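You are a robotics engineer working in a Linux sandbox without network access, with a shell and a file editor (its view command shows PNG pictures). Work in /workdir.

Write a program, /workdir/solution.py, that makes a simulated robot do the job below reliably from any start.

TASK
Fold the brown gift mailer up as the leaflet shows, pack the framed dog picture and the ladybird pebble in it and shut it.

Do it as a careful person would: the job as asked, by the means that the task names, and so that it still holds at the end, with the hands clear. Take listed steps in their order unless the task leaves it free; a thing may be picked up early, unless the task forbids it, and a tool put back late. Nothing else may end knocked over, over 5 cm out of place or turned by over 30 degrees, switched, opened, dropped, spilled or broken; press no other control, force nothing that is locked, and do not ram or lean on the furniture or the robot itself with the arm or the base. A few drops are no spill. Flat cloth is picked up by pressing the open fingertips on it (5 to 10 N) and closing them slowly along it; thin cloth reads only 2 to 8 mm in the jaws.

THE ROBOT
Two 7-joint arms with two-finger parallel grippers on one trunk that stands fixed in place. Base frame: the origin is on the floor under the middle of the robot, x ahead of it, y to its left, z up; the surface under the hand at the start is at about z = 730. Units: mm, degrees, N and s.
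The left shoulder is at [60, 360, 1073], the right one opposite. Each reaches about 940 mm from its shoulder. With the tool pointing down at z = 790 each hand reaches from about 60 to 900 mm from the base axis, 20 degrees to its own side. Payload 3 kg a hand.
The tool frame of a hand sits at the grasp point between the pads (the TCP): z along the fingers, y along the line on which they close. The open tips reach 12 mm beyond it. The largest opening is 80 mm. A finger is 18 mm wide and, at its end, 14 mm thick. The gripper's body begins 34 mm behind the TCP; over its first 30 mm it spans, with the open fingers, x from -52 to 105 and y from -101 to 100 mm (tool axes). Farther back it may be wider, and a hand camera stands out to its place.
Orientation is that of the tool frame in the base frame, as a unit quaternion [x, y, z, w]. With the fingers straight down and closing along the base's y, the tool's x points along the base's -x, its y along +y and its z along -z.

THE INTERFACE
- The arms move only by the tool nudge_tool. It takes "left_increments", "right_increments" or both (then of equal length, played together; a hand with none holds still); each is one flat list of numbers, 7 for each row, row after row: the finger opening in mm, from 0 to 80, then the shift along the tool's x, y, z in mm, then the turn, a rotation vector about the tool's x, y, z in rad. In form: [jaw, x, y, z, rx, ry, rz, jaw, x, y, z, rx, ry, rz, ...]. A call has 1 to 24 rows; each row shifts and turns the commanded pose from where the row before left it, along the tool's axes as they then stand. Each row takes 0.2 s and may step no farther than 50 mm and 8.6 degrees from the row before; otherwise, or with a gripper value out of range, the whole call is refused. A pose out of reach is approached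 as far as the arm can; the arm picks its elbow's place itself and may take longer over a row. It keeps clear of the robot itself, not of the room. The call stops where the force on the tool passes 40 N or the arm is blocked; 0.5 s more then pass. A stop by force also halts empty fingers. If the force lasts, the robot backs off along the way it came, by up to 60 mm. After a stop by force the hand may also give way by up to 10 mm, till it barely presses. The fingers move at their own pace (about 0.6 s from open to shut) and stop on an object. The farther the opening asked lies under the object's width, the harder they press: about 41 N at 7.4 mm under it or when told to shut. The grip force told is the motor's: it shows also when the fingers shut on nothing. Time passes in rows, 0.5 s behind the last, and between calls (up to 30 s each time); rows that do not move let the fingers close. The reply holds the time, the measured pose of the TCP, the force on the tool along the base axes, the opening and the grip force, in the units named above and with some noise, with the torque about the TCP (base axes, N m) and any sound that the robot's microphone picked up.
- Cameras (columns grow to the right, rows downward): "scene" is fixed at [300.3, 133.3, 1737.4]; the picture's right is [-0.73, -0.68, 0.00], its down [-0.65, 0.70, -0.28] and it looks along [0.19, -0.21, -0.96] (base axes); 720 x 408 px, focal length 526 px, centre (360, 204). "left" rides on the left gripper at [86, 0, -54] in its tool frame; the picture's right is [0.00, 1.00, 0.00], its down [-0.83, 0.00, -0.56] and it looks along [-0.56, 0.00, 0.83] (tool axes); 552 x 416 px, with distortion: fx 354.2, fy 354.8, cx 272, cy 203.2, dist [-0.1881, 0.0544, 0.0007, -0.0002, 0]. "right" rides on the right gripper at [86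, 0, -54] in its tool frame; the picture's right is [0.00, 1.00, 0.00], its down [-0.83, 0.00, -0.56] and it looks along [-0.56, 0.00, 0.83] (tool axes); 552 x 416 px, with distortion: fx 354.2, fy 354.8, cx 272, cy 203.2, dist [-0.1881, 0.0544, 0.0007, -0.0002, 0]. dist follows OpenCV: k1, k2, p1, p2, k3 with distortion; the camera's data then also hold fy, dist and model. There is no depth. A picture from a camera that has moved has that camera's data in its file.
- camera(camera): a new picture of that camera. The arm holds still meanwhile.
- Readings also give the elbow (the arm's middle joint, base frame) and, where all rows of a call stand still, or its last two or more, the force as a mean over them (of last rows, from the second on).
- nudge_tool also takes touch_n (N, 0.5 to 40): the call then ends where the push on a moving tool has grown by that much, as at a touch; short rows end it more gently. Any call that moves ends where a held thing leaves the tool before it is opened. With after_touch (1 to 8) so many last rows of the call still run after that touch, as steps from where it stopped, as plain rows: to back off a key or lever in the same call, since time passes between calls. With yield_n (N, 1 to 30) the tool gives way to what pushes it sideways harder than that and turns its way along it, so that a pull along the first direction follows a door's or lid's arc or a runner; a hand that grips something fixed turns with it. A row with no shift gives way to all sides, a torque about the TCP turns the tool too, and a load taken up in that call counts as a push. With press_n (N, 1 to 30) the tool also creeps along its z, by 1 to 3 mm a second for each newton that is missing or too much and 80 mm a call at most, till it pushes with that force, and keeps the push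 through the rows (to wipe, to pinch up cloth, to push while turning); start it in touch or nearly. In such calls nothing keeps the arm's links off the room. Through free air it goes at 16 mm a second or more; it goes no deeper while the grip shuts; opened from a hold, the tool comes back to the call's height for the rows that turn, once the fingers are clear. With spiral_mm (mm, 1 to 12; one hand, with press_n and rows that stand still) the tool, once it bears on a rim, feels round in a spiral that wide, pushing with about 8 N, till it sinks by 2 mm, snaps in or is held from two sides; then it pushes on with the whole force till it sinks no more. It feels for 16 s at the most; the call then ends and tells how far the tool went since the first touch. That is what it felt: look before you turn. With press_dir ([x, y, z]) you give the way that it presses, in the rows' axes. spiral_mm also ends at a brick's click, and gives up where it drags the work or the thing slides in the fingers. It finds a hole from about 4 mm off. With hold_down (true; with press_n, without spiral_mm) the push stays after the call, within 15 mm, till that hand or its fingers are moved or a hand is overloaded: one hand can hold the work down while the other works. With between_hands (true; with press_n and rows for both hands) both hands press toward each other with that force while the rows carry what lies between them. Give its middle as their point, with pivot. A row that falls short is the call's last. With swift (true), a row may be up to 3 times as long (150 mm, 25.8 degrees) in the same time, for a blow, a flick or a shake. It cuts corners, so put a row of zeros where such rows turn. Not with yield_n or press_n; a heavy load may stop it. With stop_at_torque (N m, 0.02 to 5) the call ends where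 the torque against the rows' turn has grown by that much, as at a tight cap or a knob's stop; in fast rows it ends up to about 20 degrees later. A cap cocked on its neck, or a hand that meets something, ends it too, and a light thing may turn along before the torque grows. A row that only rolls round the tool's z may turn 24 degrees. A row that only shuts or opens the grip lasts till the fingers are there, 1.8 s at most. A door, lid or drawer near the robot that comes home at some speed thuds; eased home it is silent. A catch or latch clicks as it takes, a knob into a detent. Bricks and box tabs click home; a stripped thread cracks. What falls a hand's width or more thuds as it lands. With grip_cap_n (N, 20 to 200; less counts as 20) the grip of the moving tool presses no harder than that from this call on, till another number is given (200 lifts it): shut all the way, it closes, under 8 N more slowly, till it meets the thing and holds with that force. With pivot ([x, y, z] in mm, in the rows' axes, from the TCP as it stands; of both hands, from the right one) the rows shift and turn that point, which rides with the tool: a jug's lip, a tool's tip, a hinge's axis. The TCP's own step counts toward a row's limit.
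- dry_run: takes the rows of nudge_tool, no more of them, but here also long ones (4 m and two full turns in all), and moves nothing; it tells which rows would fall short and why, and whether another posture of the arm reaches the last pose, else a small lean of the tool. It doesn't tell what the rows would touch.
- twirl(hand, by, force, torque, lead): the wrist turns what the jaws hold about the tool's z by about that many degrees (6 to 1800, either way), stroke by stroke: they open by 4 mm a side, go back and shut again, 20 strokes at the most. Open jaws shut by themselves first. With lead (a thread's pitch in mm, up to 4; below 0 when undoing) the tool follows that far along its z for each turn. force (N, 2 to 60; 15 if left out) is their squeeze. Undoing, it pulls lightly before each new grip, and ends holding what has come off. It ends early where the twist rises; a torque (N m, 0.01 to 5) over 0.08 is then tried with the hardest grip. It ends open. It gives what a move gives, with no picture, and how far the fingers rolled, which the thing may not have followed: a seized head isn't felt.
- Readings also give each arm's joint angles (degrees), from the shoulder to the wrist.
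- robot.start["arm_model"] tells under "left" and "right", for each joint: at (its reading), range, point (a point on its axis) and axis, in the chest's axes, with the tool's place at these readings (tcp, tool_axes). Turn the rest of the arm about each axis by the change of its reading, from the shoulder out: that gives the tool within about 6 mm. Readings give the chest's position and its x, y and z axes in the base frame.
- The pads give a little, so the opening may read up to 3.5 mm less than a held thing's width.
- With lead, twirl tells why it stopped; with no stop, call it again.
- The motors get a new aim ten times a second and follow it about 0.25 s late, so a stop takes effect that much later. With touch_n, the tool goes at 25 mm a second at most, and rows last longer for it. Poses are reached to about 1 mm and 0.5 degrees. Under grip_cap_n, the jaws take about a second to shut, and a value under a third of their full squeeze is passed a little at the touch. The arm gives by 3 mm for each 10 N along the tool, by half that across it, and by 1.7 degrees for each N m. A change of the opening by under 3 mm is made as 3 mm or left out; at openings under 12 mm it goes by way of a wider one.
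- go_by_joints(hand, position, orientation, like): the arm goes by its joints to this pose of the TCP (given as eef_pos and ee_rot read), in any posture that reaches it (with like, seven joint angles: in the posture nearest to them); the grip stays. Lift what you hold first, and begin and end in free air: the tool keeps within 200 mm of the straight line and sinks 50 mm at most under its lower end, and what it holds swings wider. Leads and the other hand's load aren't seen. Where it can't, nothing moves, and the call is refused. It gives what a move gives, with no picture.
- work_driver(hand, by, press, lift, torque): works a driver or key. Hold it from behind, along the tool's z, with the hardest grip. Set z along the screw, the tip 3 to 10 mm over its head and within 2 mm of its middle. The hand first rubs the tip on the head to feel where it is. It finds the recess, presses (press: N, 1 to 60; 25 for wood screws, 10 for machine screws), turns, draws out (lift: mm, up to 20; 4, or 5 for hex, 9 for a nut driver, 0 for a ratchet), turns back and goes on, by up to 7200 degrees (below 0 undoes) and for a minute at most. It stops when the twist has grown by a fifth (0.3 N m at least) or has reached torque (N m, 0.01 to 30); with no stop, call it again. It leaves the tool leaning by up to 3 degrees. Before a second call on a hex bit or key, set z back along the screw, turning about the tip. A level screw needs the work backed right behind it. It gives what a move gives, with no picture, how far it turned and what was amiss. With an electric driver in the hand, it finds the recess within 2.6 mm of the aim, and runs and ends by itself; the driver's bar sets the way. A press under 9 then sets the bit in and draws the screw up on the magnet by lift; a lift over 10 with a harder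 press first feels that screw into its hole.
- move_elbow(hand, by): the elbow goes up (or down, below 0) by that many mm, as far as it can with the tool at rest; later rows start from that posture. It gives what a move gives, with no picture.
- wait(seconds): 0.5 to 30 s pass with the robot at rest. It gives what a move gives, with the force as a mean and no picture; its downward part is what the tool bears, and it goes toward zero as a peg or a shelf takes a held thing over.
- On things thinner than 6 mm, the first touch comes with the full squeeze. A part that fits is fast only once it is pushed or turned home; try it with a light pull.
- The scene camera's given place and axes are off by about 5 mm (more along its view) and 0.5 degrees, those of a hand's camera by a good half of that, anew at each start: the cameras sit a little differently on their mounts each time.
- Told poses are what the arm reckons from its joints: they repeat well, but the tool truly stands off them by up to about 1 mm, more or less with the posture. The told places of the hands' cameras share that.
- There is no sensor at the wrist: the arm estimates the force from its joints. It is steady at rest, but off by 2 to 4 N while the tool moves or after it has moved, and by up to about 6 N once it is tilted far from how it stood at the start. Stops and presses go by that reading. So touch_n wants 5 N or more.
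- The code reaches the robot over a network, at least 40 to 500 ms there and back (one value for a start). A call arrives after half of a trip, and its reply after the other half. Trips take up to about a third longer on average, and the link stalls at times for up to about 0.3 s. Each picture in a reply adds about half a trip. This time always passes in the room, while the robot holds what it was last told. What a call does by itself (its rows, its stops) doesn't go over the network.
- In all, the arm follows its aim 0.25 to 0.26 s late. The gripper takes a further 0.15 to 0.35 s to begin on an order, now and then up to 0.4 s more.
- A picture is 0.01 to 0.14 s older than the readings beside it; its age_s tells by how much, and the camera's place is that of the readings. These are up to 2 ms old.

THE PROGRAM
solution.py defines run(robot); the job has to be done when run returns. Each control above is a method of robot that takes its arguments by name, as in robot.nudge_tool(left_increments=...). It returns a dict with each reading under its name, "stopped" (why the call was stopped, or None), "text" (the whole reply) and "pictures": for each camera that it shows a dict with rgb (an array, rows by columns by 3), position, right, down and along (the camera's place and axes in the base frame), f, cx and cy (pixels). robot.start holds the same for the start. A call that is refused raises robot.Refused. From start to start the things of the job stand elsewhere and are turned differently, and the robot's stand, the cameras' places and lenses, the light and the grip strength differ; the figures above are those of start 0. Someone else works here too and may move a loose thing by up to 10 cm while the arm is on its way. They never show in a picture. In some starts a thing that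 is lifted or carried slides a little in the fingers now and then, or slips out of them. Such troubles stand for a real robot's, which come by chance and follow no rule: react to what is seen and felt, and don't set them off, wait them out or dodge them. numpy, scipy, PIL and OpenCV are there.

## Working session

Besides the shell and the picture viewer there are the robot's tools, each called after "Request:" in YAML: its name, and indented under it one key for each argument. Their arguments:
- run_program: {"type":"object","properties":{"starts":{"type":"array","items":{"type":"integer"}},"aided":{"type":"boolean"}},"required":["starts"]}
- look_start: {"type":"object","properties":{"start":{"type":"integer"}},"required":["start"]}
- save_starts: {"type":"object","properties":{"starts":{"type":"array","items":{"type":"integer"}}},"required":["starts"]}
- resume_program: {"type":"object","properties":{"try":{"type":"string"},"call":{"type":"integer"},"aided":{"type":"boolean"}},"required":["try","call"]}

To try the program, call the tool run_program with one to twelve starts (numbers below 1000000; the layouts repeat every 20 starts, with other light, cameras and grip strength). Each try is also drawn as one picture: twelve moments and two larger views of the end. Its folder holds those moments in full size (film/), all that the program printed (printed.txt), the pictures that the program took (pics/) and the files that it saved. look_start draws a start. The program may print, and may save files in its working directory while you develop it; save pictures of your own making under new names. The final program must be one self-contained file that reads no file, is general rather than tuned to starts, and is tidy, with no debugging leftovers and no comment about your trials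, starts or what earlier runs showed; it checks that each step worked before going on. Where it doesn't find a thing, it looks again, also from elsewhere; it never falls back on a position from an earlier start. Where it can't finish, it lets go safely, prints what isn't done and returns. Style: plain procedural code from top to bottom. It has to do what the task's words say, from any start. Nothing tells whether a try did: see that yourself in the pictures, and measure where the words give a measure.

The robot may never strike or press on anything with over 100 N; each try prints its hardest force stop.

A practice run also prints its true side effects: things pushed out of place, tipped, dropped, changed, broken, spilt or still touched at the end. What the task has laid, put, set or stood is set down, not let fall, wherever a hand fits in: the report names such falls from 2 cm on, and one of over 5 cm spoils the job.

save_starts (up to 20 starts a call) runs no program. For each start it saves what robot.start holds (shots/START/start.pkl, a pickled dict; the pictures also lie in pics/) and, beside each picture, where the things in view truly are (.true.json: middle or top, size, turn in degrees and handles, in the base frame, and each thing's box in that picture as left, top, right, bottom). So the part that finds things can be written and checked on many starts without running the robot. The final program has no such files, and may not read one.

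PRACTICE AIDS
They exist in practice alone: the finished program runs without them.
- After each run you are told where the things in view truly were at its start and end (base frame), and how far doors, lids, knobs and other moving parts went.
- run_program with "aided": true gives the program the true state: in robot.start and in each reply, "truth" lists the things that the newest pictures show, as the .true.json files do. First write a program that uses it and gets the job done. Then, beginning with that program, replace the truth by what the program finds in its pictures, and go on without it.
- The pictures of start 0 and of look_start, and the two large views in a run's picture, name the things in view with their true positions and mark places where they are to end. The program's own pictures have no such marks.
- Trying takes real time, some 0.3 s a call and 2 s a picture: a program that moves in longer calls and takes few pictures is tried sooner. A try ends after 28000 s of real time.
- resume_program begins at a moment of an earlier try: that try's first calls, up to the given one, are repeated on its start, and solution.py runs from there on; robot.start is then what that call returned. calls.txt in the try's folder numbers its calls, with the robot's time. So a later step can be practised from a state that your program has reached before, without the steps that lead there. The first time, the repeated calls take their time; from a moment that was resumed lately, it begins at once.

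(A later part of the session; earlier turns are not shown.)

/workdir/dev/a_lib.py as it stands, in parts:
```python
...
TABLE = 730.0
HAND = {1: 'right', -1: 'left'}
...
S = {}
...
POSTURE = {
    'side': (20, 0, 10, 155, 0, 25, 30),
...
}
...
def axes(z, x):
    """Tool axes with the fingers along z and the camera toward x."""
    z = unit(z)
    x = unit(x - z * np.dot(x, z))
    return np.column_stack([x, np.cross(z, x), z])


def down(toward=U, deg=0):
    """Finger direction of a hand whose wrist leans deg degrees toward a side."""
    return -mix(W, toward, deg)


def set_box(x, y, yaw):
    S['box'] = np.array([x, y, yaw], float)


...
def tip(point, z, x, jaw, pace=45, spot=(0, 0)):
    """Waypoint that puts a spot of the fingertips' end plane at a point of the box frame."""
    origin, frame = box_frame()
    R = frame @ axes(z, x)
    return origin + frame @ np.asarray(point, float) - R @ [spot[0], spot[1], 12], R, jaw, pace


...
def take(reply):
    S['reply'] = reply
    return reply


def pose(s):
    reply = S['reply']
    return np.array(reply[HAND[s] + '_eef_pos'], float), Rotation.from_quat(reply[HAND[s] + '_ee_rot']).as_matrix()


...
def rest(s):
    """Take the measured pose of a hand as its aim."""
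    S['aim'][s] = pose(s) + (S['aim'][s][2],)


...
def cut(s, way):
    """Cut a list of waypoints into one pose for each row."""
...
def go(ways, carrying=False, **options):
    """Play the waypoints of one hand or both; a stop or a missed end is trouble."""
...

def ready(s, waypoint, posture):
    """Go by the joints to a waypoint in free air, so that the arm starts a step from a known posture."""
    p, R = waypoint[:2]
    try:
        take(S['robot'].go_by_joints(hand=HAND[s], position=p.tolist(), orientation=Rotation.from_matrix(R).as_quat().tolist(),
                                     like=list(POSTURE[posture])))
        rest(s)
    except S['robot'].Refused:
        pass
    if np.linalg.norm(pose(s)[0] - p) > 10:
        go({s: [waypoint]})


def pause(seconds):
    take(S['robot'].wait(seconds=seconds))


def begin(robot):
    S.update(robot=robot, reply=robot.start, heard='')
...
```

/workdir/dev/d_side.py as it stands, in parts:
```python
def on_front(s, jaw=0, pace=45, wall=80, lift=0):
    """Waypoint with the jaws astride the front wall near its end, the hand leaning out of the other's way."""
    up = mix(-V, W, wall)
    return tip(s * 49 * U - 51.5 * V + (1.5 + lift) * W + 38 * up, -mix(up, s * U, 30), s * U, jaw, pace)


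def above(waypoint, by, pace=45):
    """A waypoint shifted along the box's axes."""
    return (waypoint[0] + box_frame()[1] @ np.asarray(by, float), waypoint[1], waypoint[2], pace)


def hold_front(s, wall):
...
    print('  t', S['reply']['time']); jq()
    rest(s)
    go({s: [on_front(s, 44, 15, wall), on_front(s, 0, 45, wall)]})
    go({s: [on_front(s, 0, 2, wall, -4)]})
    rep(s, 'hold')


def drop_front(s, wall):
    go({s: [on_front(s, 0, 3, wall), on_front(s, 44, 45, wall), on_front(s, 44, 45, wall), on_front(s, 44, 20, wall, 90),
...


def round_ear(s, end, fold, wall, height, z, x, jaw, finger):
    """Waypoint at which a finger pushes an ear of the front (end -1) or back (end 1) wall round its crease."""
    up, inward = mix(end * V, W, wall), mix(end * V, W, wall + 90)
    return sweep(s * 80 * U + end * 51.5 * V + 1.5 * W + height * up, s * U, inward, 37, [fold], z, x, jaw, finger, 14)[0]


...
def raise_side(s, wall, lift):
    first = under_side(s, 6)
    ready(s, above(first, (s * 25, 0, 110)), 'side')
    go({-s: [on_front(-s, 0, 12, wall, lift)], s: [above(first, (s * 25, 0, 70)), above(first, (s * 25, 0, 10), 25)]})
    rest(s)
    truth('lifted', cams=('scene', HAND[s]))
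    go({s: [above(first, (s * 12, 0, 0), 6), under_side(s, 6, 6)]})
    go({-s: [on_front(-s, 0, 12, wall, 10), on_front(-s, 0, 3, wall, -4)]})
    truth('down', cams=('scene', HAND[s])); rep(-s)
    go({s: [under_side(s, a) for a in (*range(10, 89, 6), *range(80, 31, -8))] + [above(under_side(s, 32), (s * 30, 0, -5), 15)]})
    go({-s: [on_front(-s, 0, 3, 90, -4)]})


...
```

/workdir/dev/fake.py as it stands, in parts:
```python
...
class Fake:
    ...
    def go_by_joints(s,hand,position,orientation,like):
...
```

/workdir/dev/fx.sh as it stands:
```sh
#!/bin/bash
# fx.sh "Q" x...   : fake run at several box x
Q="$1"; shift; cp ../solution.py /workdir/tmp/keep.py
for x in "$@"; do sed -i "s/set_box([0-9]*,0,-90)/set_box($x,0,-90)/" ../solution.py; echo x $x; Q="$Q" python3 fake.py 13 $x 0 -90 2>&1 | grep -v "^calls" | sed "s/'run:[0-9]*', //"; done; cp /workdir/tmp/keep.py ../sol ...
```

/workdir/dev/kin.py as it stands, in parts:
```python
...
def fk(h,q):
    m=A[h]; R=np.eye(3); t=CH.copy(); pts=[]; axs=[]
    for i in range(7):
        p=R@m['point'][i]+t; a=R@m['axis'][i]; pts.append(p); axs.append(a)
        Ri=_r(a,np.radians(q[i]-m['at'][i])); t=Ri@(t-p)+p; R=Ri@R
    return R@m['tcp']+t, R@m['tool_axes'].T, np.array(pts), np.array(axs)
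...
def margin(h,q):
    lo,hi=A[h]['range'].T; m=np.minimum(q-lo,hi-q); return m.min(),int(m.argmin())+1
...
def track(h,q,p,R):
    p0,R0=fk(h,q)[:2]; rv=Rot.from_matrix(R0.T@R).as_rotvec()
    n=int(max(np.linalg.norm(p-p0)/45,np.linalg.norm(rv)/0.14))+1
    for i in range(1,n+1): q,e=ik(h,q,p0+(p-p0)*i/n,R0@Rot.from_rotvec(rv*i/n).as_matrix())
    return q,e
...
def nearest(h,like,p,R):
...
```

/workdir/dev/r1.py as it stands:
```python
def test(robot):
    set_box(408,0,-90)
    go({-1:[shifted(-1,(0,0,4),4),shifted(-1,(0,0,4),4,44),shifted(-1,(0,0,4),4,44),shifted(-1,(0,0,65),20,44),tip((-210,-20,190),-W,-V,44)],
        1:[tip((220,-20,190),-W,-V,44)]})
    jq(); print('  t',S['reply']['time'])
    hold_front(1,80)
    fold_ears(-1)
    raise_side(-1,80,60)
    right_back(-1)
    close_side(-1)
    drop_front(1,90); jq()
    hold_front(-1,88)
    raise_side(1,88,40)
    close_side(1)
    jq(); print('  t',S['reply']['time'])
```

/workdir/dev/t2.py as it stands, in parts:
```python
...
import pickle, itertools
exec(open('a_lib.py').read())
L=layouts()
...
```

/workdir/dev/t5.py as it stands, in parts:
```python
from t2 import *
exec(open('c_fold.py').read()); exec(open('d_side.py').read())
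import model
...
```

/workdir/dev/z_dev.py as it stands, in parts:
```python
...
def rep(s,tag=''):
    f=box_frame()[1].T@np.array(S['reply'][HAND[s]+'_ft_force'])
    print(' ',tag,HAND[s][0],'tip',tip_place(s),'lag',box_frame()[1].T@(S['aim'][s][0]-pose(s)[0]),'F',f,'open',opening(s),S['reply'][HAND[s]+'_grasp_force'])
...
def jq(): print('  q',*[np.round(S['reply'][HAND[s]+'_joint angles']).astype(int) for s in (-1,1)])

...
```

```bash
cd /workdir/dev; python3 - <<'E'
s=open('a_lib.py').read()
s=s.replace("'wall': (-48, 50, 60, 155, -110, 20, 10),","'wall': (-65, 35, 85, 160, -110, 20, 15),")
open('a_lib.py','w').write(s)
s=open('d_side.py').read()
s=s.replace("""    ready(s, on_front(s, 44, 45, wall, 90), 'wall')
    print('  t', S['reply']['time']); jq()
    go({s: [on_front(s, 44, 25, wall, 40)]})""","""    ready(s, above(on_front(s, 44, 45, wall, 150), (s * 130, 60, 0)), 'wall')
    go({s: [on_front(s, 44, 45, wall, 90), on_front(s, 44, 25, wall, 40)]})
    print('  t', S['reply']['time']); jq()""")
s=s.replace("""on_front(s, 44, 20, wall, 90)]})""","""on_front(s, 44, 20, wall, 90),
            above(on_front(s, 44, 45, wall, 150), (s * 130, 60, 0))]})""")
s=s.replace("ready(s, tip((s * 230, 0, 150), -W, -V, 44), 'side')","ready(s, tip((s * 260, 30, 190), -W, -V, 44), 'side')")
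open('d_side.py','w').write(s)
E
./mk.sh a_lib.py c_fold.py d_side.py z_dev.py r1.py; V=1 ./fx.sh "47 25 -6 157 -20 -21 -30 40 25 -12 142 -58 2 87" 365 470 | grep -v "'hands'"
```

```text
x 365
call 1 ['test:475', 'go:146'] {'right joint': (5, 6, 4)}
call 2 joints right [ -80    7   82  153 -122  -28   37] swing 132 dev 102 gap [201. 226.] low 144 (999,)
call 6 joints left [ 32 -15  16 173  11  21  37] swing 47 dev 14 gap [145.  96.] low 121 (999,)
call 7 ['test:479', 'fold_ears:349'] {'left joint': (1, 1, 4)}
call 8 ['test:479', 'fold_ears:351'] {'left joint': (4, 1, 4)}
call 9 ['test:479', 'fold_ears:354'] {'left joint': (5, 8, 4)}
call 10 ['test:479', 'fold_ears:356'] {'left joint': (6, 1, 4)}
call 16 joints left [ 26 -12  -3 166  71  31 -41] swing 122 dev 34 gap [196. 148.] low 114 (999,)
call 22 ['test:481', 'right_back:395'] {'left joint': (6, 3, 4)}
call 24 ['test:482', 'close_side:419'] {'left joint': (2, 3, 4)}
call 32 joints right [ 16 -21   1 164   0  37  16] swing 113 dev 215 gap [285. 235.] low 7 (999,)
call 33 joints left [-96  69  92 165 -69  42 -31] swing 139 dev 249 gap [285. 246.] low -25 (999,)
call 37 joints right [ 26 -12  -3 167  71  31 -41] swing 71 dev 10 gap [240. 197.] low 124 (999,)
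call 43 ['test:486', 'close_side:419'] {'right joint': (3, 3, 4)}
  q [-14 -36  50 166  39  46   0] [ 15 -28  13 169  10  38  19]
  q [-14 -36  50 166  39  46   0] [ -45   51   66  153 -131   21   42]
  q [ 32 -15  16 173  11  21  37] [ -41   59   58  150 -139   25   44]
  q [ 67  24 -26 154  -7  -6  50] [ -41   59   58  150 -139   25   44]
  q [ 43 -15 -15 167  -8  28  35] [ 16 -21   1 164   0  37  16]
  q [ -52   63   66  154 -113   26   19] [ 16 -21   1 164   0  37  16]
  q [ -48   68   58  149 -118   26   20] [ 30 -15   0 167   0  28  30]
x 470
call 2 joints right [-84  65  86 152 -73  36 -33] swing 81 dev 176 gap [200. 226.] low 28 (999,)
call 6 joints left [ 22  -2  12 159   1  23  33] swing 58 dev 17 gap [145.  96.] low 121 (999,)
call 16 joints left [ 11   2   5 149  63  36 -39] swing 63 dev 9 gap [196. 148.] low 114 (999,)
call 32 joints right [ 12  -3   1 146   0  37  13] swing 93 dev 209 gap [254. 226.] low -2 (999,)
call 33 joints left [-82  70  88 147 -65  45 -36] swing 118 dev 241 gap [254. 246.] low -40 (999,)
call 37 joints right [ 11   2   5 149  63  36 -39] swing 63 dev 7 gap [240. 197.] low 124 (999,)
  q [-36 -16  59 151  22  39   5] [ -3 -10  24 153   7  37  15]
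  q [-36 -16  59 151  22  39   5] [ -50   64   65  143 -111   25   10]
  q [ 22  -2  12 159   1  23  33] [ -47   70   60  140 -119   26   13]
  q [ 47  29 -16 138  -8   2  42] [ -47   70   60  140 -119   26   13]
  q [ 36   0 -13 150   0  30  23] [ 12  -3   1 146   0  37  13]
  q [-51  66  66 142 -94  26  -3] [ 12  -3   1 146   0  37  13]
  q [-47  70  59 138 -97  25  -3] [ 33   0 -10 150   0  30  23]
```

View /workdir/runs/040_start13/film.png

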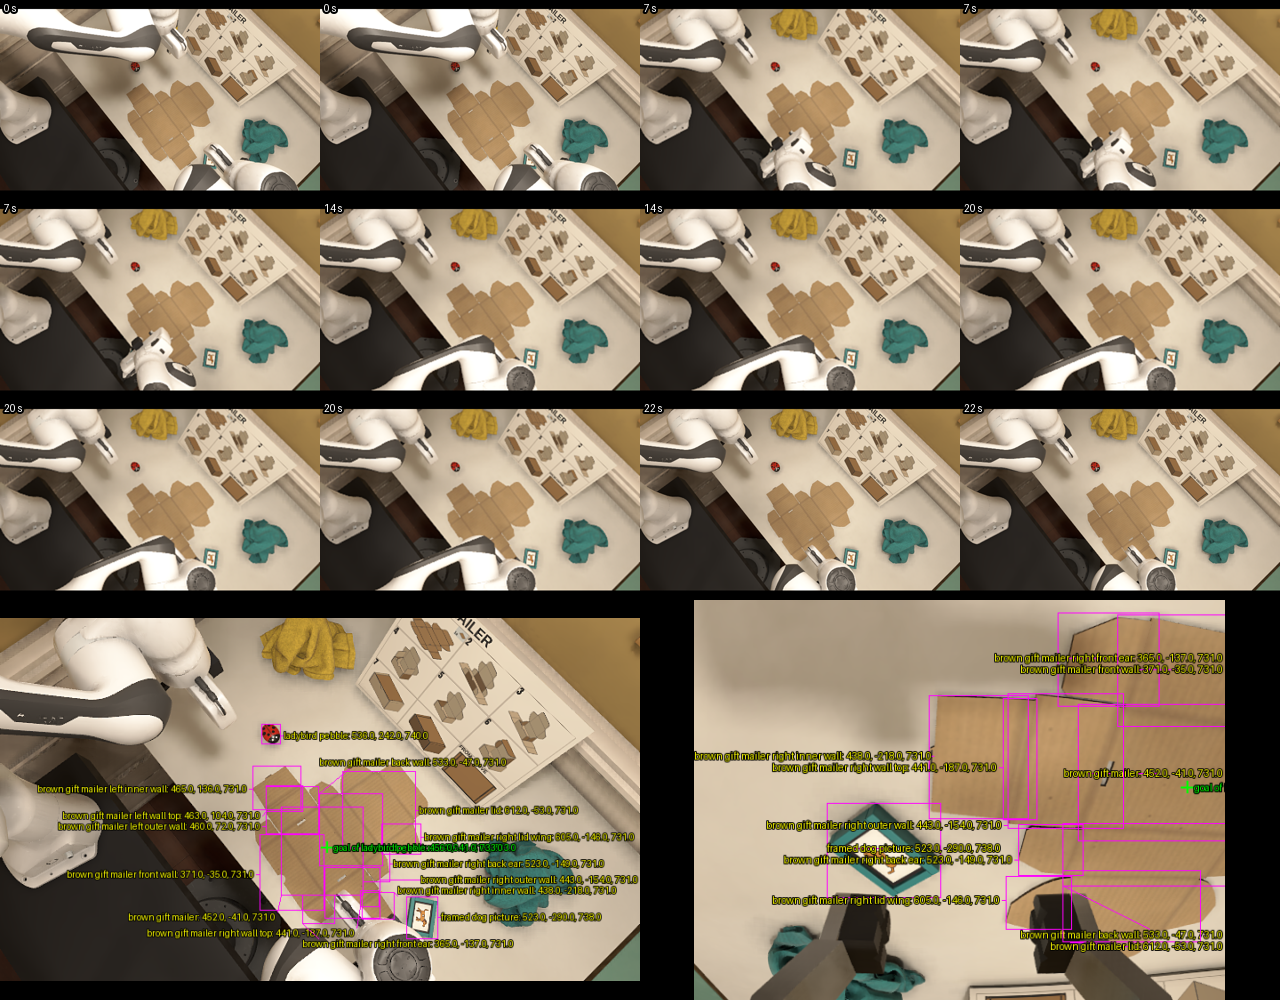

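```bash
cat /workdir/runs/040_start13/calls.txt; ls /workdir/runs/040_start13/film
```

```text
1 2.0 s nudge_tool
2 3.6 s go_by_joints
3 7.0 s go_by_joints
4 10.6 s go_by_joints
5 13.8 s move_elbow
6 16.9 s nudge_tool
7 19.9 s nudge_tool
8 22.4 s move_elbow
00_0s.png
01_0s.png
02_7s.png
03_7s.png
04_7s.png
05_14s.png
06_14s.png
07_20s.png
08_20s.png
09_20s.png
10_22s.png
11_22s.png
```

```bash
cd /workdir/dev; python3 - <<'E'
s=open('a_lib.py').read()
s=s.replace("'wall': (-65, 35, 85, 160, -110, 20, 15),","'wall': (-50, 50, 70, 155, -105, 20, 15),")
a=s.index("def ready("); b=s.index("def pause(")
s=s[:a]+'''def ready(s, waypoint, posture):
    """Go to a waypoint in free air by the joints, in short legs, so that a step starts from a known posture."""
    now, like = np.array(S['reply'][HAND[s] + '_joint angles']), np.array(POSTURE[posture])
    legs = int(np.abs(like - now).max() // 50) + 1
    poses = cut(s, [waypoint[:3] + (1,)])
    for leg in range(1, legs + 1):
        p, R, _ = poses[(len(poses) - 1) * leg // legs]
        try:
            take(S['robot'].go_by_joints(hand=HAND[s], position=p.tolist(), orientation=Rotation.from_matrix(R).as_quat().tolist(),
                                         like=(now + (like - now) * leg / legs).tolist()))
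        except S['robot'].Refused:
            continue
        rest(s)
    if np.linalg.norm(pose(s)[0] - waypoint[0]) > 10:
        go({s: [waypoint]})


'''+s[b:]
open('a_lib.py','w').write(s)
s=open('d_side.py').read()
a=s.index("def hold_front("); b=s.index("def round_ear(")
s=s[:a]+'''def hold_front(s, wall):
    ready(s, above(on_front(s, 44, 45, 80, 110), (0, -10, 0)), 'wall')
    go({s: [on_front(s, 44, 25, 80, 40)]})
    print('  t', S['reply']['time']); jq()
    rest(s)
    go({s: [on_front(s, 44, 15, 80), on_front(s, 44, 15, wall), on_front(s, 0, 45, wall)]})
    go({s: [on_front(s, 0, 2, wall, -4)]})
    rep(s, 'hold')


def drop_front(s, wall):
    go({s: [on_front(s, 0, 3, wall)] + [on_front(s, 44, 45, wall)] * 4 + [on_front(s, 44, 45, 80), on_front(s, 44, 20, 80, 110)]})
    ready(s, tip((s * 220, -40, 170), -W, -V, 44), 'side')


'''+s[b:]
s=s.replace("go({-s: [on_front(-s, 0, 3, 90, -4)]})","go({-s: [on_front(-s, 0, 3, 88, -4)]})")
open('d_side.py','w').write(s)
E
sed -i 's/drop_front(1,90)/drop_front(1,88)/' r1.py
./mk.sh a_lib.py c_fold.py d_side.py z_dev.py r1.py; V=1 ./fx.sh "47 25 -6 157 -20 -21 -30 40 25 -12 142 -58 2 87" 365 408 470 | grep -v "'hands'\|4)}"
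```

```text
x 365
call 2 joints right [ 55 -27 -29 174 -28  21  24] swing 42 dev 13 gap [201. 181.] low 173 (999,)
call 3 joints right [ 67 -16 -39 174 -43  -1  10] swing 22 dev 5 gap [204. 177.] low 158 (999,)
call 4 joints right [ -61   50   83  161 -110   24   26] swing 128 dev 201 gap [189. 142.] low 2 (999,)
call 8 joints left [ 32 -15  16 173  11  21  37] swing 47 dev 14 gap [145.  96.] low 121 (999,)
call 18 joints left [ 75 -24 -61 171 -13  17  28] swing 38 dev 15 gap [194. 148.] low 129 (999,)
call 19 joints left [ 26 -12  -3 166  71  31 -41] swing 84 dev 25 gap [219. 177.] low 114 (999,)
call 35 joints right [-78  41  98 167 -91  26  42] swing 18 dev 6 gap [192. 122.] low 138 (999,)
call 36 joints right [ 11 -26  38 174  45  21 -23] swing 136 dev 140 gap [199. 163.] low 46 (999,)
call 37 joints right [ 24 -27   6 173   5  34  25] swing 48 dev 8 gap [199. 166.] low 159 (999,)
call 38 joints left [ 57 -13 -23 174 -19   2   7] swing 28 dev 7 gap [243. 166.] low 143 (999,)
call 39 joints left [ -61   50   83  161 -110   24   26] swing 118 dev 188 gap [219. 150.] low 2 (999,)
call 43 joints right [ 26 -12  -3 167  71  31 -41] swing 67 dev 10 gap [223. 183.] low 124 (999,)
  q [-14 -36  50 166  39  46   0] [ 15 -28  13 169  10  38  19]
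  q [-14 -36  50 166  39  46   0] [ -50   59   67  155 -128   28   33]
  q [ 32 -15  16 173  11  21  37] [ -46   66   60  152 -136   30   35]
  q [ 67  24 -26 154  -7  -6  50] [ -46   66   60  152 -136   30   35]
  q [ 43 -15 -15 167  -8  28  35] [ 24 -27   6 173   5  34  25]
  q [ -50   59   67  155 -128   28   33] [ 24 -27   6 173   5  34  25]
  q [ -44   63   57  149 -123   22   28] [ 30 -15   0 167   0  28  30]
x 408
call 2 joints right [ 23 -18  12 168  17  18 -11] swing 27 dev 3 gap [181. 181.] low 173 (999,)
call 3 joints right [-76  36  95 162 -83  21  33] swing 100 dev 134 gap [181. 181.] low 53 (999,)
call 4 joints right [ -59   48   80  156 -104   19   19] swing 21 dev 7 gap [187. 142.] low 138 (999,)
call 8 joints left [ 27  -9  14 168   6  21  35] swing 52 dev 18 gap [145.  96.] low 121 (999,)
call 18 joints left [ 56 -10 -32 163  33  21  -6] swing 48 dev 6 gap [196. 148.] low 129 (999,)
call 19 joints left [ 20  -6   0 159  68  33 -41] swing 36 dev 7 gap [219. 177.] low 114 (999,)
call 35 joints right [-74  31  93 162 -83  17  34] swing 19 dev 7 gap [192. 122.] low 138 (999,)
call 36 joints right [ 32 -16   2 170   9  15  -4] swing 106 dev 120 gap [221. 163.] low 55 (999,)
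call 37 joints right [ 20 -19   5 167   3  32  22] swing 27 dev 3 gap [225. 166.] low 159 (999,)
call 38 joints left [ 37  -9  -3 166   6  11  -1] swing 31 dev 4 gap [223. 169.] low 144 (999,)
call 39 joints left [-68  28  89 160 -85  14  37] swing 105 dev 99 gap [223. 169.] low 61 (999,)
call 40 joints left [ -59   48   79  156 -104   19   19] swing 20 dev 4 gap [219. 150.] low 135 (999,)
call 44 joints right [ 20  -6   0 159  68  33 -41] swing 65 dev 7 gap [224. 183.] low 124 (999,)
  q [-25 -29  55 160  35  43  -1] [  7 -20  18 163  10  37  16]
  q [-25 -29  55 160  35  43  -1] [ -49   58   65  150 -122   23   26]
  q [ 27  -9  14 168   6  21  35] [ -45   65   59  146 -131   26   28]
  q [ 57  26 -22 148 -12  -3  51] [ -45   65   59  146 -131   26   28]
  q [ 40  -9 -14 160  -4  28  30] [ 20 -19   5 167   3  32  22]
  q [ -49   58   65  150 -122   23   26] [ 20 -19   5 167   3  32  22]
  q [ -42   61   56  144 -115   18   20] [ 32  -8  -6 160  -2  28  28]
x 470
call 2 joints right [  3  -9  27 159  20  19 -19] swing 34 dev 5 gap [173. 181.] low 173 (999,)
call 3 joints right [-67  30  86 155 -71  15  20] swing 91 dev 82 gap [173. 181.] low 90 (999,)
call 4 joints right [-56  50  75 149 -94  19   5] swing 23 dev 7 gap [196. 142.] low 138 (999,)
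call 8 joints left [ -8  -7  36 156   9  30  21] swing 28 dev 6 gap [181. 140.] low 155 (999,)
call 9 joints left [ 22  -2  12 159   1  23  33] swing 30 dev 3 gap [145.  96.] low 121 (999,)
call 19 joints left [ 11   2   5 149  63  36 -39] swing 63 dev 9 gap [196. 148.] low 114 (999,)
call 35 joints right [-75  25  92 157 -59  17  25] swing 29 dev 15 gap [192. 122.] low 138 (999,)
call 36 joints right [ 17  -9   4 157   1  33  20] swing 91 dev 92 gap [211. 166.] low 79 (999,)
call 37 joints left [ 15  -1  16 157  12  14 -11] swing 34 dev 4 gap [200. 169.] low 144 (999,)
call 38 joints left [-57  23  76 154 -67   8  20] swing 79 dev 52 gap [200. 169.] low 97 (999,)
call 39 joints left [-56  50  75 149 -94  19   5] swing 27 dev 4 gap [219. 150.] low 135 (999,)
call 43 joints right [ 11   2   5 149  63  36 -39] swing 62 dev 7 gap [224. 183.] low 124 (999,)
  q [-36 -16  59 151  22  39   5] [ -3 -10  24 153   7  37  15]
  q [-36 -16  59 151  22  39   5] [ -47   58   63  142 -111   20   14]
  q [ 22  -2  12 159   1  23  33] [ -44   65   58  139 -120   21   17]
  q [ 47  29 -16 138  -8   2  42] [ -44   65   58  139 -120   21   17]
  q [ 36   0 -13 150   0  30  23] [ 17  -9   4 157   1  33  20]
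  q [ -47   58   63  142 -111   20   14] [ 17  -9   4 157   1  33  20]
  q [-40  60  54 138 -99  15   4] [ 33   0 -10 150   0  30  23]
```

```bash
cd /workdir/dev; python3 - <<'E'
s=open('a_lib.py').read()
a=s.index("def ready("); b=s.index("def pause(")
s=s[:a]+'''def ready(s, waypoint, posture):
    """Go by the joints to a waypoint in free air, so that the arm starts a step from a known posture."""
    p, R = waypoint[:2]
    try:
        take(S['robot'].go_by_joints(hand=HAND[s], position=p.tolist(), orientation=Rotation.from_matrix(R).as_quat().tolist(),
                                     like=list(POSTURE[posture])))
        rest(s)
    except S['robot'].Refused:
        go({s: [waypoint]})


'''+s[b:]
open('a_lib.py','w').write(s)
E
./mk.sh a_lib.py c_fold.py d_side.py z_dev.py r1.py; cat > t6.py <<'E'
from kin import *
G={}; exec(open('/workdir/solution.py').read(),G); globals().update({k:v for k,v in G.items() if k[0]!='_'})
for x in (365,420,470):
    set_box(x,0,-90)
    wp=on_front(1,44,45,85,0); q,e=nearest('right',(-46,65,59,146,-118,24,20),*wp[:2]); print(x,q.round())
    for wp in (on_front(1,44,45,80,110), (np.array([480,-270,730+260.]),axes(-W,-U))):
        q,e=track('right',q,*wp[:2]); print('   ',q.round(),margin('right',q),fk('right',q)[2][3].round())
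E
python3 t6.py
```

```text
365 [ -48.   67.   60.  151. -127.   28.   26.]
    [ -61.   53.   82.  160. -109.   25.   23.] (np.float64(13.51677820093741), 4) [ 257. -546. 1255.]
    [-93.  45. 108. 143. -48.  64.  48.] (np.float64(30.655253553251725), 4) [ 127. -567. 1316.]
420 [ -46.   65.   59.  144. -117.   23.   18.]
    [ -58.   49.   78.  154. -101.   20.   14.] (np.float64(20.179841998354362), 4) [ 262. -529. 1267.]
    [-95.  41. 110. 144. -45.  61.  45.] (np.float64(30.227813948301417), 4) [ 121. -552. 1330.]
470 [ -44.   65.   58.  139. -107.   20.    7.]
    [-56.  51.  75. 148. -93.  20.   3.] (np.float64(25.922800881775913), 4) [ 272. -528. 1255.]
    [-96.  40. 110. 144. -44.  61.  45.] (np.float64(30.132318058345078), 4) [ 120. -549. 1333.]
```

```bash
cd /workdir/dev; python3 - <<'E'
s=open('a_lib.py').read()
s=s.replace("    'wall': (-50, 50, 70, 155, -105, 20, 15),","    'wide': (-95, 41, 110, 144, -45, 61, 45),\n    'home': (10, 0, 0, 135, 0, 45, 10),")
s=s.replace('''def pause(''','''def home(s):
    """Waypoint high up on the hand's own side."""
    return np.array([480, -s * 270, TABLE + 260]), axes(-W, -U), S['aim'][s][2], 45


def pause(''')
open('a_lib.py','w').write(s)
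s=open('d_side.py').read()
s=s.replace("""    ready(s, above(on_front(s, 44, 45, 80, 110), (0, -10, 0)), 'wall')
    go({s: [on_front(s, 44, 25, 80, 40)]})""","""    go({s: [home(s)]})
    ready(s, home(s), 'wide'); jq()
    go({s: [above(on_front(s, 44, 45, 80, 150), (s * 60, -30, 0)), on_front(s, 44, 45, 80, 90), on_front(s, 44, 25, 80, 40)]})""")
s=s.replace("""on_front(s, 44, 20, 80, 110)]})
    ready(s, tip((s * 220, -40, 170), -W, -V, 44), 'side')""","""on_front(s, 44, 20, 80, 90),
            above(on_front(s, 44, 45, 80, 150), (s * 60, -30, 0)), home(s)]})
    ready(s, home(s), 'home')""")
open('d_side.py','w').write(s)
E
./mk.sh a_lib.py c_fold.py d_side.py z_dev.py r1.py; V=1 ./fx.sh "47 25 -6 157 -20 -21 -30 40 25 -12 142 -58 2 87" 408  | grep -v "'hands'\|4)}"
```

```text
x 408
call 3 joints right [-95  41 110 144 -45  61  45] swing 97 dev 152 gap [239. 252.] low 103 (999,)
call 7 joints left [ 27  -9  14 168   6  21  35] swing 52 dev 18 gap [145.  96.] low 121 (999,)
call 17 joints left [ 20  -6   0 159  68  33 -41] swing 83 dev 7 gap [196. 148.] low 114 (999,)
call 34 joints right [ 11 -14   1 147   0  47  12] swing 115 dev 136 gap [283. 243.] low 117 (999,)
call 36 joints left [-95  41 110 144 -45  61  45] swing 131 dev 175 gap [320. 311.] low 73 (999,)
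call 40 joints right [ 20  -6   0 159  68  33 -41] swing 68 dev 21 gap [240. 202.] low 127 (999,)
  q [-25 -29  55 160  35  43  -1] [  7 -20  18 163  10  37  16]
  q [-25 -29  55 160  35  43  -1] [-95  41 110 144 -45  61  45]
  q [-25 -29  55 160  35  43  -1] [ -50   59   66  150 -122   24   25]
  q [ 27  -9  14 168   6  21  35] [ -46   66   59  147 -130   27   27]
  q [ 57  26 -22 148 -12  -3  51] [ -46   66   59  147 -130   27   27]
  q [ 40  -9 -14 160  -4  28  30] [ 11 -14   1 147   0  47  12]
  q [-95  41 110 144 -45  61  45] [ 11 -14   1 147   0  47  12]
  q [ -49   59   66  150 -122   24   25] [ 11 -14   1 147   0  47  12]
  q [ -43   62   56  144 -114   19   19] [ 32  -8  -6 160  -2  28  28]
```

Request:
resume_program:
  try: "031_start13"
  call: 91
  aided: true

```text
start 13: the program ran to its end; ended at 184 s after 5 calls; force stops 0; side effects: none; picture: runs/041_start13/film.png
truly, at the start (base frame, mm): brown gift mailer middle [452.0, -41.0, 731.0], turned -94.0 degrees; framed dog picture middle [523.0, -290.0, 738.0], turned -141.0 degrees; brown gift mailer inside top [456.0, -41.0, 733.0], turned -94.0 degrees; ladybird pebble middle [536.0, 242.0, 740.0], turned -96.0 degrees; brown gift mailer right inner wall middle [438.0, -218.0, 731.0], turned to -0.0 degrees (shut 90.0, open 0.0); brown gift mailer left lid wing middle [619.0, 40.0, 731.0], turned to 0.0 degrees (shut 90.0, open 0.0); brown gift mailer right wall top middle [441.0, -187.0, 731.0], turned to -0.0 degrees (shut 90.0, open 0.0); brown gift mailer left back ear middle [539.0, 55.0, 731.0], turned to 0.0 degrees (shut 90.0, open 0.0); brown gift mailer right outer wall middle [443.0, -154.0, 731.0], turned to -0.0 degrees (shut 90.0, open 0.0);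 brown gift mailer right back ear middle [523.0, -149.0, 731.0], turned to 0.0 degrees (shut 90.0, open 0.0); brown gift mailer left inner wall middle [465.0, 136.0, 731.0], turned to -0.0 degrees (shut 90.0, open 0.0); brown gift mailer left wall top middle [463.0, 104.0, 731.0], turned to -0.0 degrees (shut 90.0, open 0.0); brown gift mailer left outer wall middle [460.0, 72.0, 731.0], turned to -0.0 degrees (shut 90.0, open 0.0); brown gift mailer right lid wing middle [605.0, -146.0, 731.0], turned to 0.0 degrees (shut 90.0, open 0.0); brown gift mailer right front ear middle [365.0, -137.0, 731.0], turned to -0.0 degrees (shut 90.0, open 0.0); mailer leaflet middle [871.0, 3.0, 863.0], turned -89.0 degrees
truly, at the end (base frame, mm): brown gift mailer middle [409.0, 0.0, 731.0], turned -90.0 degrees; framed dog picture middle [523.0, -290.0, 738.0], turned -141.0 degrees; brown gift mailer inside top [413.0, 0.0, 733.0], turned -90.0 degrees; ladybird pebble middle [536.0, 242.0, 740.0], turned -96.0 degrees; brown gift mailer right front ear middle [372.0, -79.0, 764.0], turned to 92.4 degrees (shut 90.0, open 0.0); brown gift mailer left lid wing middle [499.0, 94.0, 834.0], turned to 0.0 degrees (shut 90.0, open 0.0); brown gift mailer right lid wing middle [499.0, -93.0, 834.0], turned to 0.1 degrees (shut 90.0, open 0.0); brown gift mailer left inner wall middle [409.0, 178.0, 732.0], turned to 0.6 degrees (shut 90.0, open 0.0); brown gift mailer left front ear middle [350.0, 103.0, 759.0], turned to 0.0 degrees (shut 90.0, open 0.0); brown gift mailer left wall top middle [409.0, 146.0, 732.0], turned to -0.5 degrees (shut 90.0, open 0.0); brown gift mailer right back ear middle [450.0, -79.0, 766.0], turned to 91.3 degrees (shut 90.0, open 0.0); brown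 gift mailer right wall top middle [409.0, -146.0, 732.0], turned to 0.0 degrees (shut 90.0, open 0.0); brown gift mailer right outer wall middle [409.0, -113.0, 732.0], turned to 0.1 degrees (shut 90.0, open 0.0); brown gift mailer left back ear middle [472.0, 103.0, 757.0], turned to -1.1 degrees (shut 90.0, open 0.0); brown gift mailer front wall middle [350.0, 0.0, 760.0], turned to 75.4 degrees (shut 90.0, open 0.0); brown gift mailer right inner wall middle [409.0, -178.0, 732.0], turned to -0.1 degrees (shut 90.0, open 0.0)
truly, parts that move: brown gift mailer right inner wall turns from 90 (shut) to 0 (open) degrees: -0 at the start, -0.1 to -0 on the way, -0.1 at the end; brown gift mailer left lid wing turns from 90 (shut) to 0 (open) degrees: 0 at the start, 0 to 0 on the way, 0 at the end; brown gift mailer right wall top turns from 90 (shut) to 0 (open) degrees: -0 at the start, -0 to -0 on the way, 0 at the end; brown gift mailer left back ear turns from 90 (shut) to 0 (open) degrees: 0 at the start, -1.1 to 0 on the way, -1.1 at the end; brown gift mailer right outer wall turns from 90 (shut) to 0 (open) degrees: -0 at the start, -0 to 0.1 on the way, 0.1 at the end; brown gift mailer right back ear turns from 90 (shut) to 0 (open) degrees: 0 at the start, 0 to 91.3 on the way, 91.3 at the end; brown gift mailer left inner wall turns from 90 (shut) to 0 (open) degrees: -0 at the start, -0 to 0.6 on the way, 0.6 at the end; brown gift mailer left wall top turns from 90 (shut) to 0 (open) degrees: -0 at the start, -0.5 to -0 on the way, -0.5 at the end
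  q [-20 -25  49 160  29  41   3] [ 24 -19  -1 163   0  36  23]
  t 174.4
  q [-20 -25  49 160  29  41   3] [-95  41 109 144 -44  61  45]
TROUBLE a hand fell short ['test:483', 'hold_front:320']
["right hand out of reach, approached as far as the arm can: row 11 (row 11: the arm would meet the robot's body; short by 6.0 mm and 3.0 degrees)"]
   r tip [127.3 -70.  194.4] lag [0. 0. 0.] F [ 0.4 -1.6 -0.4] open 44.0 0.0
[-103.0, 31.5, 117.0, 173.5, -53.0, 6.1, -16.9]
   l tip [-210.8  -18.7  187.4] lag [0. 0. 0.] F [ 0.8  1.3 -0.1] open 43.8 0.0
[-19.5, -25.0, 48.8, 160.5, 29.3, 40.7, 3.3]
   T ([409.0, 0.0, 731.0], -90.0, 0) front=75 Rbackear=91 Rfrontear=92
```

```bash
cd /workdir/dev; python3 - <<'E'
s=open('d_side.py').read()
s=s.replace("go({s: [above(on_front(s, 44, 45, 80, 150), (s * 60, -30, 0)), on_front(s, 44, 45, 80, 90), on_front(s, 44, 25, 80, 40)]})",
 "go({s: [tip((s * 90, -62, 125), down(-V, 5), s * U, 44), on_front(s, 44, 25, 80, 45)]})")
s=s.replace("""on_front(s, 44, 20, 80, 90),
            above(on_front(s, 44, 45, 80, 150), (s * 60, -30, 0)), home(s)]})""","""on_front(s, 44, 20, 80, 45),
            tip((s * 90, -62, 125), down(-V, 5), s * U, 44), home(s)]})""")
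open('d_side.py','w').write(s)
E
./mk.sh a_lib.py c_fold.py d_side.py z_dev.py r1.py; ./fx.sh "47 25 -6 157 -20 -21 -30 40 25 -12 142 -58 2 87" 365 408  | grep -v "'hands'"
```

```text
x 365
call 1 ['test:480', 'go:147'] {'right joint': (5, 6, 4)}
call 8 ['test:484', 'fold_ears:354'] {'left joint': (1, 1, 4)}
call 9 ['test:484', 'fold_ears:356'] {'left joint': (4, 1, 4)}
call 10 ['test:484', 'fold_ears:359'] {'left joint': (5, 8, 4)}
call 11 ['test:484', 'fold_ears:361'] {'left joint': (6, 1, 4)}
call 23 ['test:486', 'right_back:400'] {'left joint': (6, 3, 4)}
call 25 ['test:487', 'close_side:424'] {'left joint': (2, 3, 4)}
call 46 ['test:491', 'close_side:424'] {'right joint': (3, 3, 4)}
  q [-14 -36  50 166  39  46   0] [ 15 -28  13 169  10  38  19]
  q [-14 -36  50 166  39  46   0] [-95  41 110 144 -45  61  45]
  q [-14 -36  50 166  39  46   0] [ -45   50   66  154 -130   20   42]
  q [ 32 -15  16 173  11  21  37] [ -41   59   58  150 -139   25   44]
  q [ 67  24 -26 154  -7  -6  50] [ -41   59   58  150 -139   25   44]
  q [ 43 -15 -15 167  -8  28  35] [ 11 -14   1 147   0  47  12]
  q [-95  41 110 144 -45  61  45] [ 11 -14   1 147   0  47  12]
  q [ -45   50   66  154 -130   20   42] [ 11 -14   1 147   0  47  12]
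  q [ -37   55   54  147 -127   15   37] [ 30 -15   0 167   0  28  30]
x 408
  q [-25 -29  55 160  35  43  -1] [  7 -20  18 163  10  37  16]
  q [-25 -29  55 160  35  43  -1] [-95  41 110 144 -45  61  45]
  q [-25 -29  55 160  35  43  -1] [ -46   52   64  149 -123   19   31]
  q [ 27  -9  14 168   6  21  35] [ -43   61   58  145 -132   23   33]
  q [ 57  26 -22 148 -12  -3  51] [ -43   61   58  145 -132   23   33]
  q [ 40  -9 -14 160  -4  28  30] [ 11 -14   1 147   0  47  12]
  q [-95  41 110 144 -45  61  45] [ 11 -14   1 147   0  47  12]
  q [ -46   52   64  149 -123   18   31] [ 11 -14   1 147   0  47  12]
  q [ -38   56   53  143 -116   13   25] [ 32  -8  -6 160  -2  28  28]
```

Request:
resume_program:
  try: "031_start13"
  call: 91
  aided: true

```text
start 13: the program ran to its end; ended at 314 s after 66 calls; force stops 0; side effects: none; picture: runs/042_start13/film.png
truly, at the start (base frame, mm): brown gift mailer middle [452.0, -41.0, 731.0], turned -94.0 degrees; framed dog picture middle [523.0, -290.0, 738.0], turned -141.0 degrees; brown gift mailer inside top [456.0, -41.0, 733.0], turned -94.0 degrees; ladybird pebble middle [536.0, 242.0, 740.0], turned -96.0 degrees; brown gift mailer right inner wall middle [438.0, -218.0, 731.0], turned to -0.0 degrees (shut 90.0, open 0.0); brown gift mailer left lid wing middle [619.0, 40.0, 731.0], turned to 0.0 degrees (shut 90.0, open 0.0); brown gift mailer right wall top middle [441.0, -187.0, 731.0], turned to -0.0 degrees (shut 90.0, open 0.0); brown gift mailer left back ear middle [539.0, 55.0, 731.0], turned to 0.0 degrees (shut 90.0, open 0.0); brown gift mailer right outer wall middle [443.0, -154.0, 731.0], turned to -0.0 degrees (shut 90.0, open 0.0); brown gift mailer right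 back ear middle [523.0, -149.0, 731.0], turned to 0.0 degrees (shut 90.0, open 0.0); brown gift mailer left inner wall middle [465.0, 136.0, 731.0], turned to -0.0 degrees (shut 90.0, open 0.0); brown gift mailer left wall top middle [463.0, 104.0, 731.0], turned to -0.0 degrees (shut 90.0, open 0.0); brown gift mailer left outer wall middle [460.0, 72.0, 731.0], turned to -0.0 degrees (shut 90.0, open 0.0); brown gift mailer right lid wing middle [605.0, -146.0, 731.0], turned to 0.0 degrees (shut 90.0, open 0.0); brown gift mailer right front ear middle [365.0, -137.0, 731.0], turned to -0.0 degrees (shut 90.0, open 0.0); mailer leaflet middle [871.0, 3.0, 863.0], turned -89.0 degrees
truly, at the end (base frame, mm): brown gift mailer middle [408.0, 0.0, 731.0], turned -90.0 degrees; framed dog picture middle [523.0, -290.0, 738.0], turned -141.0 degrees; brown gift mailer inside top [412.0, 0.0, 733.0], turned -90.0 degrees; ladybird pebble middle [536.0, 242.0, 740.0], turned -96.0 degrees; brown gift mailer left lid wing middle [461.0, 93.0, 841.0], turned to -0.1 degrees (shut 90.0, open 0.0); brown gift mailer right lid wing middle [461.0, -94.0, 841.0], turned to 0.1 degrees (shut 90.0, open 0.0); brown gift mailer left wall top middle [408.0, 80.0, 791.0], turned to 84.6 degrees (shut 90.0, open 0.0); brown gift mailer tuck flap middle [459.0, 0.0, 916.0], turned to -0.4 degrees (shut 90.0, open 0.0); brown gift mailer left outer wall middle [408.0, 83.0, 761.0], turned to 89.5 degrees (shut 90.0, open 0.0); brown gift mailer right inner wall middle [409.0, -178.0, 733.0], turned to -0.1 degrees (shut 90.0, open 0.0); brown gift mailer left inner wall middle [408.0, 76.0, 762.0], turned to 94.6 degrees (shut 90.0, open 0.0); brown gift mailer lid middle [461.0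, 0.0, 840.0], turned to 2.7 degrees (shut 90.0, open 0.0); brown gift mailer left front ear middle [379.0, 80.0, 760.0], turned to 89.4 degrees (shut 90.0, open 0.0); brown gift mailer right wall top middle [408.0, -146.0, 732.0], turned to 0.0 degrees (shut 90.0, open 0.0); brown gift mailer right back ear middle [438.0, -80.0, 760.0], turned to 91.1 degrees (shut 90.0, open 0.0); brown gift mailer right outer wall middle [408.0, -113.0, 732.0], turned to 0.7 degrees (shut 90.0, open 0.0)
truly, parts that move: brown gift mailer right inner wall turns from 90 (shut) to 0 (open) degrees: -0 at the start, -0.1 to -0 on the way, -0.1 at the end; brown gift mailer left lid wing turns from 90 (shut) to 0 (open) degrees: 0 at the start, -0.1 to 0 on the way, -0.1 at the end; brown gift mailer right wall top turns from 90 (shut) to 0 (open) degrees: -0 at the start, -0 to -0 on the way, 0 at the end; brown gift mailer left back ear turns from 90 (shut) to 0 (open) degrees: 0 at the start, -1.1 to 163.9 on the way, 92.8 at the end; brown gift mailer right outer wall turns from 90 (shut) to 0 (open) degrees: -0 at the start, -0 to 0.9 on the way, 0.7 at the end; brown gift mailer right back ear turns from 90 (shut) to 0 (open) degrees: 0 at the start, 0 to 91.3 on the way, 91.1 at the end; brown gift mailer left inner wall turns from 90 (shut) to 0 (open) degrees: -0 at the start, -0 to 111.4 on the way, 94.6 at the end; brown gift mailer left wall top turns from 90 (shut) to 0 (open) degrees: -0 at the start, -0.5 to 84.6 on the way, 84.6 at the end
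ront=79 Lfrontear=162 Rbackear=91 Rfrontear=92
  back1 T ([408.0, 0.0, 732.0], -90.0, 0) back=84 front=80 Lbackear=97 Lfrontear=96 lid=4 Rbackear=91 Rfrontear=92
  set T ([408.0, 0.0, 732.0], -90.0, 0) back=81 front=80 Lbackear=54 Lfrontear=93 Rbackear=91 Rfrontear=92
  back2 T ([408.0, 0.0, 731.0], -90.0, 0) back=69 front=80 Lbackear=162 Lfrontear=93 Rbackear=91 Rfrontear=92
  q [ 57  26 -22 148 -10  -3  49] [ -45   63   59  146 -131   24   30]
   T ([408.0, 0.0, 731.0], -90.0, 0) back=68 front=80 Lfrontear=93 Rbackear=91 Rfrontear=92
  lifted T ([402.0, 0.0, 768.0], -90.0, 28) back=68 front=52 Lbackear=94 Lfrontear=93 Rbackear=91 Rfrontear=92
  down T ([409.0, 0.0, 732.0], -90.0, 0) back=68 front=79 Lbackear=94 Lfrontear=93 Linner=4 Louter=8 Lwalltop=4 Rbackear=91 Rfrontear=92
   r tip [ 48.5 -57.8  38.5] lag [ 0.4 -0.2 -3.5] F [-0.6 -1.5  8.9] open 2.8 29.8
  set T ([408.0, 0.0, 732.0], -90.0, 0) back=81 front=88 Lfrontear=93 lid=5 Rbackear=91 Rfrontear=92
  in T ([408.0, 0.0, 731.0], -90.0, 0) back=82 front=88 Lfrontear=93 Linner=68 Louter=89 Lwalltop=84 lid=5 Rbackear=91 Rfrontear=92
  flat T ([409.0, 0.0, 732.0], -90.0, 0) back=81 front=88 Lfrontear=90 Linner=111 Louter=90 Lwalltop=69 lid=4 Rbackear=91 Rfrontear=92
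   l tip [-80.2  -3.1  27.8] lag [0.2 0.1 0.2] F [-0.3 -2.8  5.9] open 9.2 11.2
  9.4 T ([409.0, 0.0, 731.0], -90.0, 0) back=82 front=88 Lfrontear=90 Linner=106 Louter=90 Lwalltop=74 lid=4 Rbackear=91 Rfrontear=92
   l tip [-80.   -2.8  17.7] lag [-0.  -0.1 -7.7] F [-3.6 -4.7 22.3] open 9.1 30.7
  9.2 T ([409.0, 0.0, 731.0], -90.0, 0) back=83 front=88 Lfrontear=90 Linner=97 Louter=90 Lwalltop=83 lid=4 Rbackear=91 Rfrontear=92
   l tip [-79.7  -2.7  16.6] lag [-0.4 -0.2 -6.6] F [-2.9 -3.1 19.2] open 9.8 4.5
   T ([408.0, 0.0, 732.0], -90.0, 1) back=88 front=88 Lfrontear=89 Linner=94 lid=2 Rbackear=91 Rfrontear=92
  q [ 76 -13 -54 159 -21  30  42] [ 10 -14   2 147   1  47  12]
  q [-93  33 108 142 -40  61  46] [ 10 -14   2 147   0  47  12]
TROUBLE stopped in row 2 (left hand): the arm was blocked (forearm on something outside); the commanded pose is now the measured one ['test:489', 'hold_front:320']
[]
   r tip [270.5  72.  247.7] lag [0. 0. 0.] F [-2.  -0.7  0. ] open 0.0 20.5
[10.0, -13.6, 2.1, 146.8, 0.5, 47.0, 11.8]
   l tip [-261.9   62.3  227.7] lag [0. 0. 0.] F [0.4 0.5 0.2] open 43.6 0.1
[-91.9, 33.8, 107.8, 143.6, -41.2, 60.8, 43.5]
   T ([408.0, 0.0, 731.0], -90.0, 0) Lfrontear=89 Linner=95 Louter=90 Lwalltop=85 lid=3 Rbackear=91
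```

View /workdir/runs/042_start13/film.png

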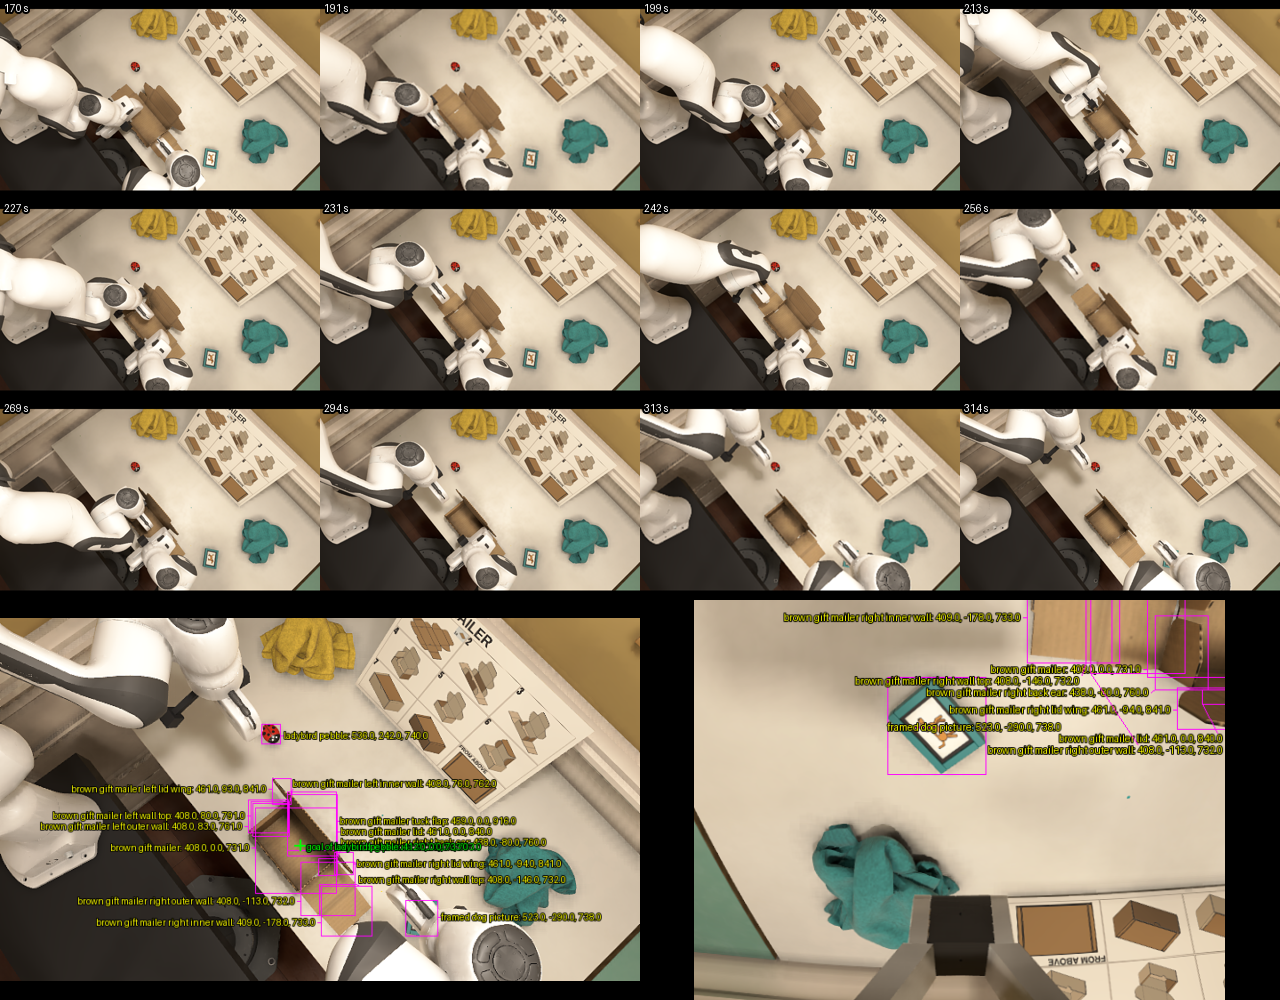

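```bash
cd /workdir/dev; head -12 ../runs/042_start13/printed.txt | cut -c1-170; python3 - <<'E'
import cv2,numpy as np
ims=[cv2.resize(cv2.imread(f'/workdir/shots/{s}/pics/000_scene.png'),(400,227)) for s in range(20)]
for i,m in enumerate(ims): cv2.putText(m,str(i),(5,22),0,0.8,(0,255,0),2)
cv2.imwrite('/workdir/tmp/all.png',np.vstack([np.hstack(ims[i:i+4]) for i in range(0,20,4)]))
E
```

```text
  q [-19 -25  48 160  29  41   3] [ 24 -19  -1 163   0  36  23]
  t 174.4
  q [-19 -25  48 160  29  41   3] [-95  41 110 144 -45  61  46]
  t 184.3
  q [-19 -25  48 160  29  41   3] [ -48   54   65  150 -121   21   28]
  hold r tip [ 49.  -58.9  38.5] lag [ 0.   0.9 -3.5] F [-0.7  0.  11.5] open 2.8 30.0
  t 190.0
  q [ 25  -9  16 168   7  21  35] [ -45   63   59  146 -131   25   30]
  front T ([409.0, 0.0, 732.0], -90.0, 0) back=68 front=79 Lfrontear=162 Rbackear=91 Rfrontear=92
  back1 T ([408.0, 0.0, 732.0], -90.0, 0) back=84 front=80 Lbackear=97 Lfrontear=96 lid=4 Rbackear=91 Rfrontear=92
  set T ([408.0, 0.0, 732.0], -90.0, 0) back=81 front=80 Lbackear=54 Lfrontear=93 Rbackear=91 Rfrontear=92
  back2 T ([408.0, 0.0, 731.0], -90.0, 0) back=69 front=80 Lbackear=162 Lfrontear=93 Rbackear=91 Rfrontear=92
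```

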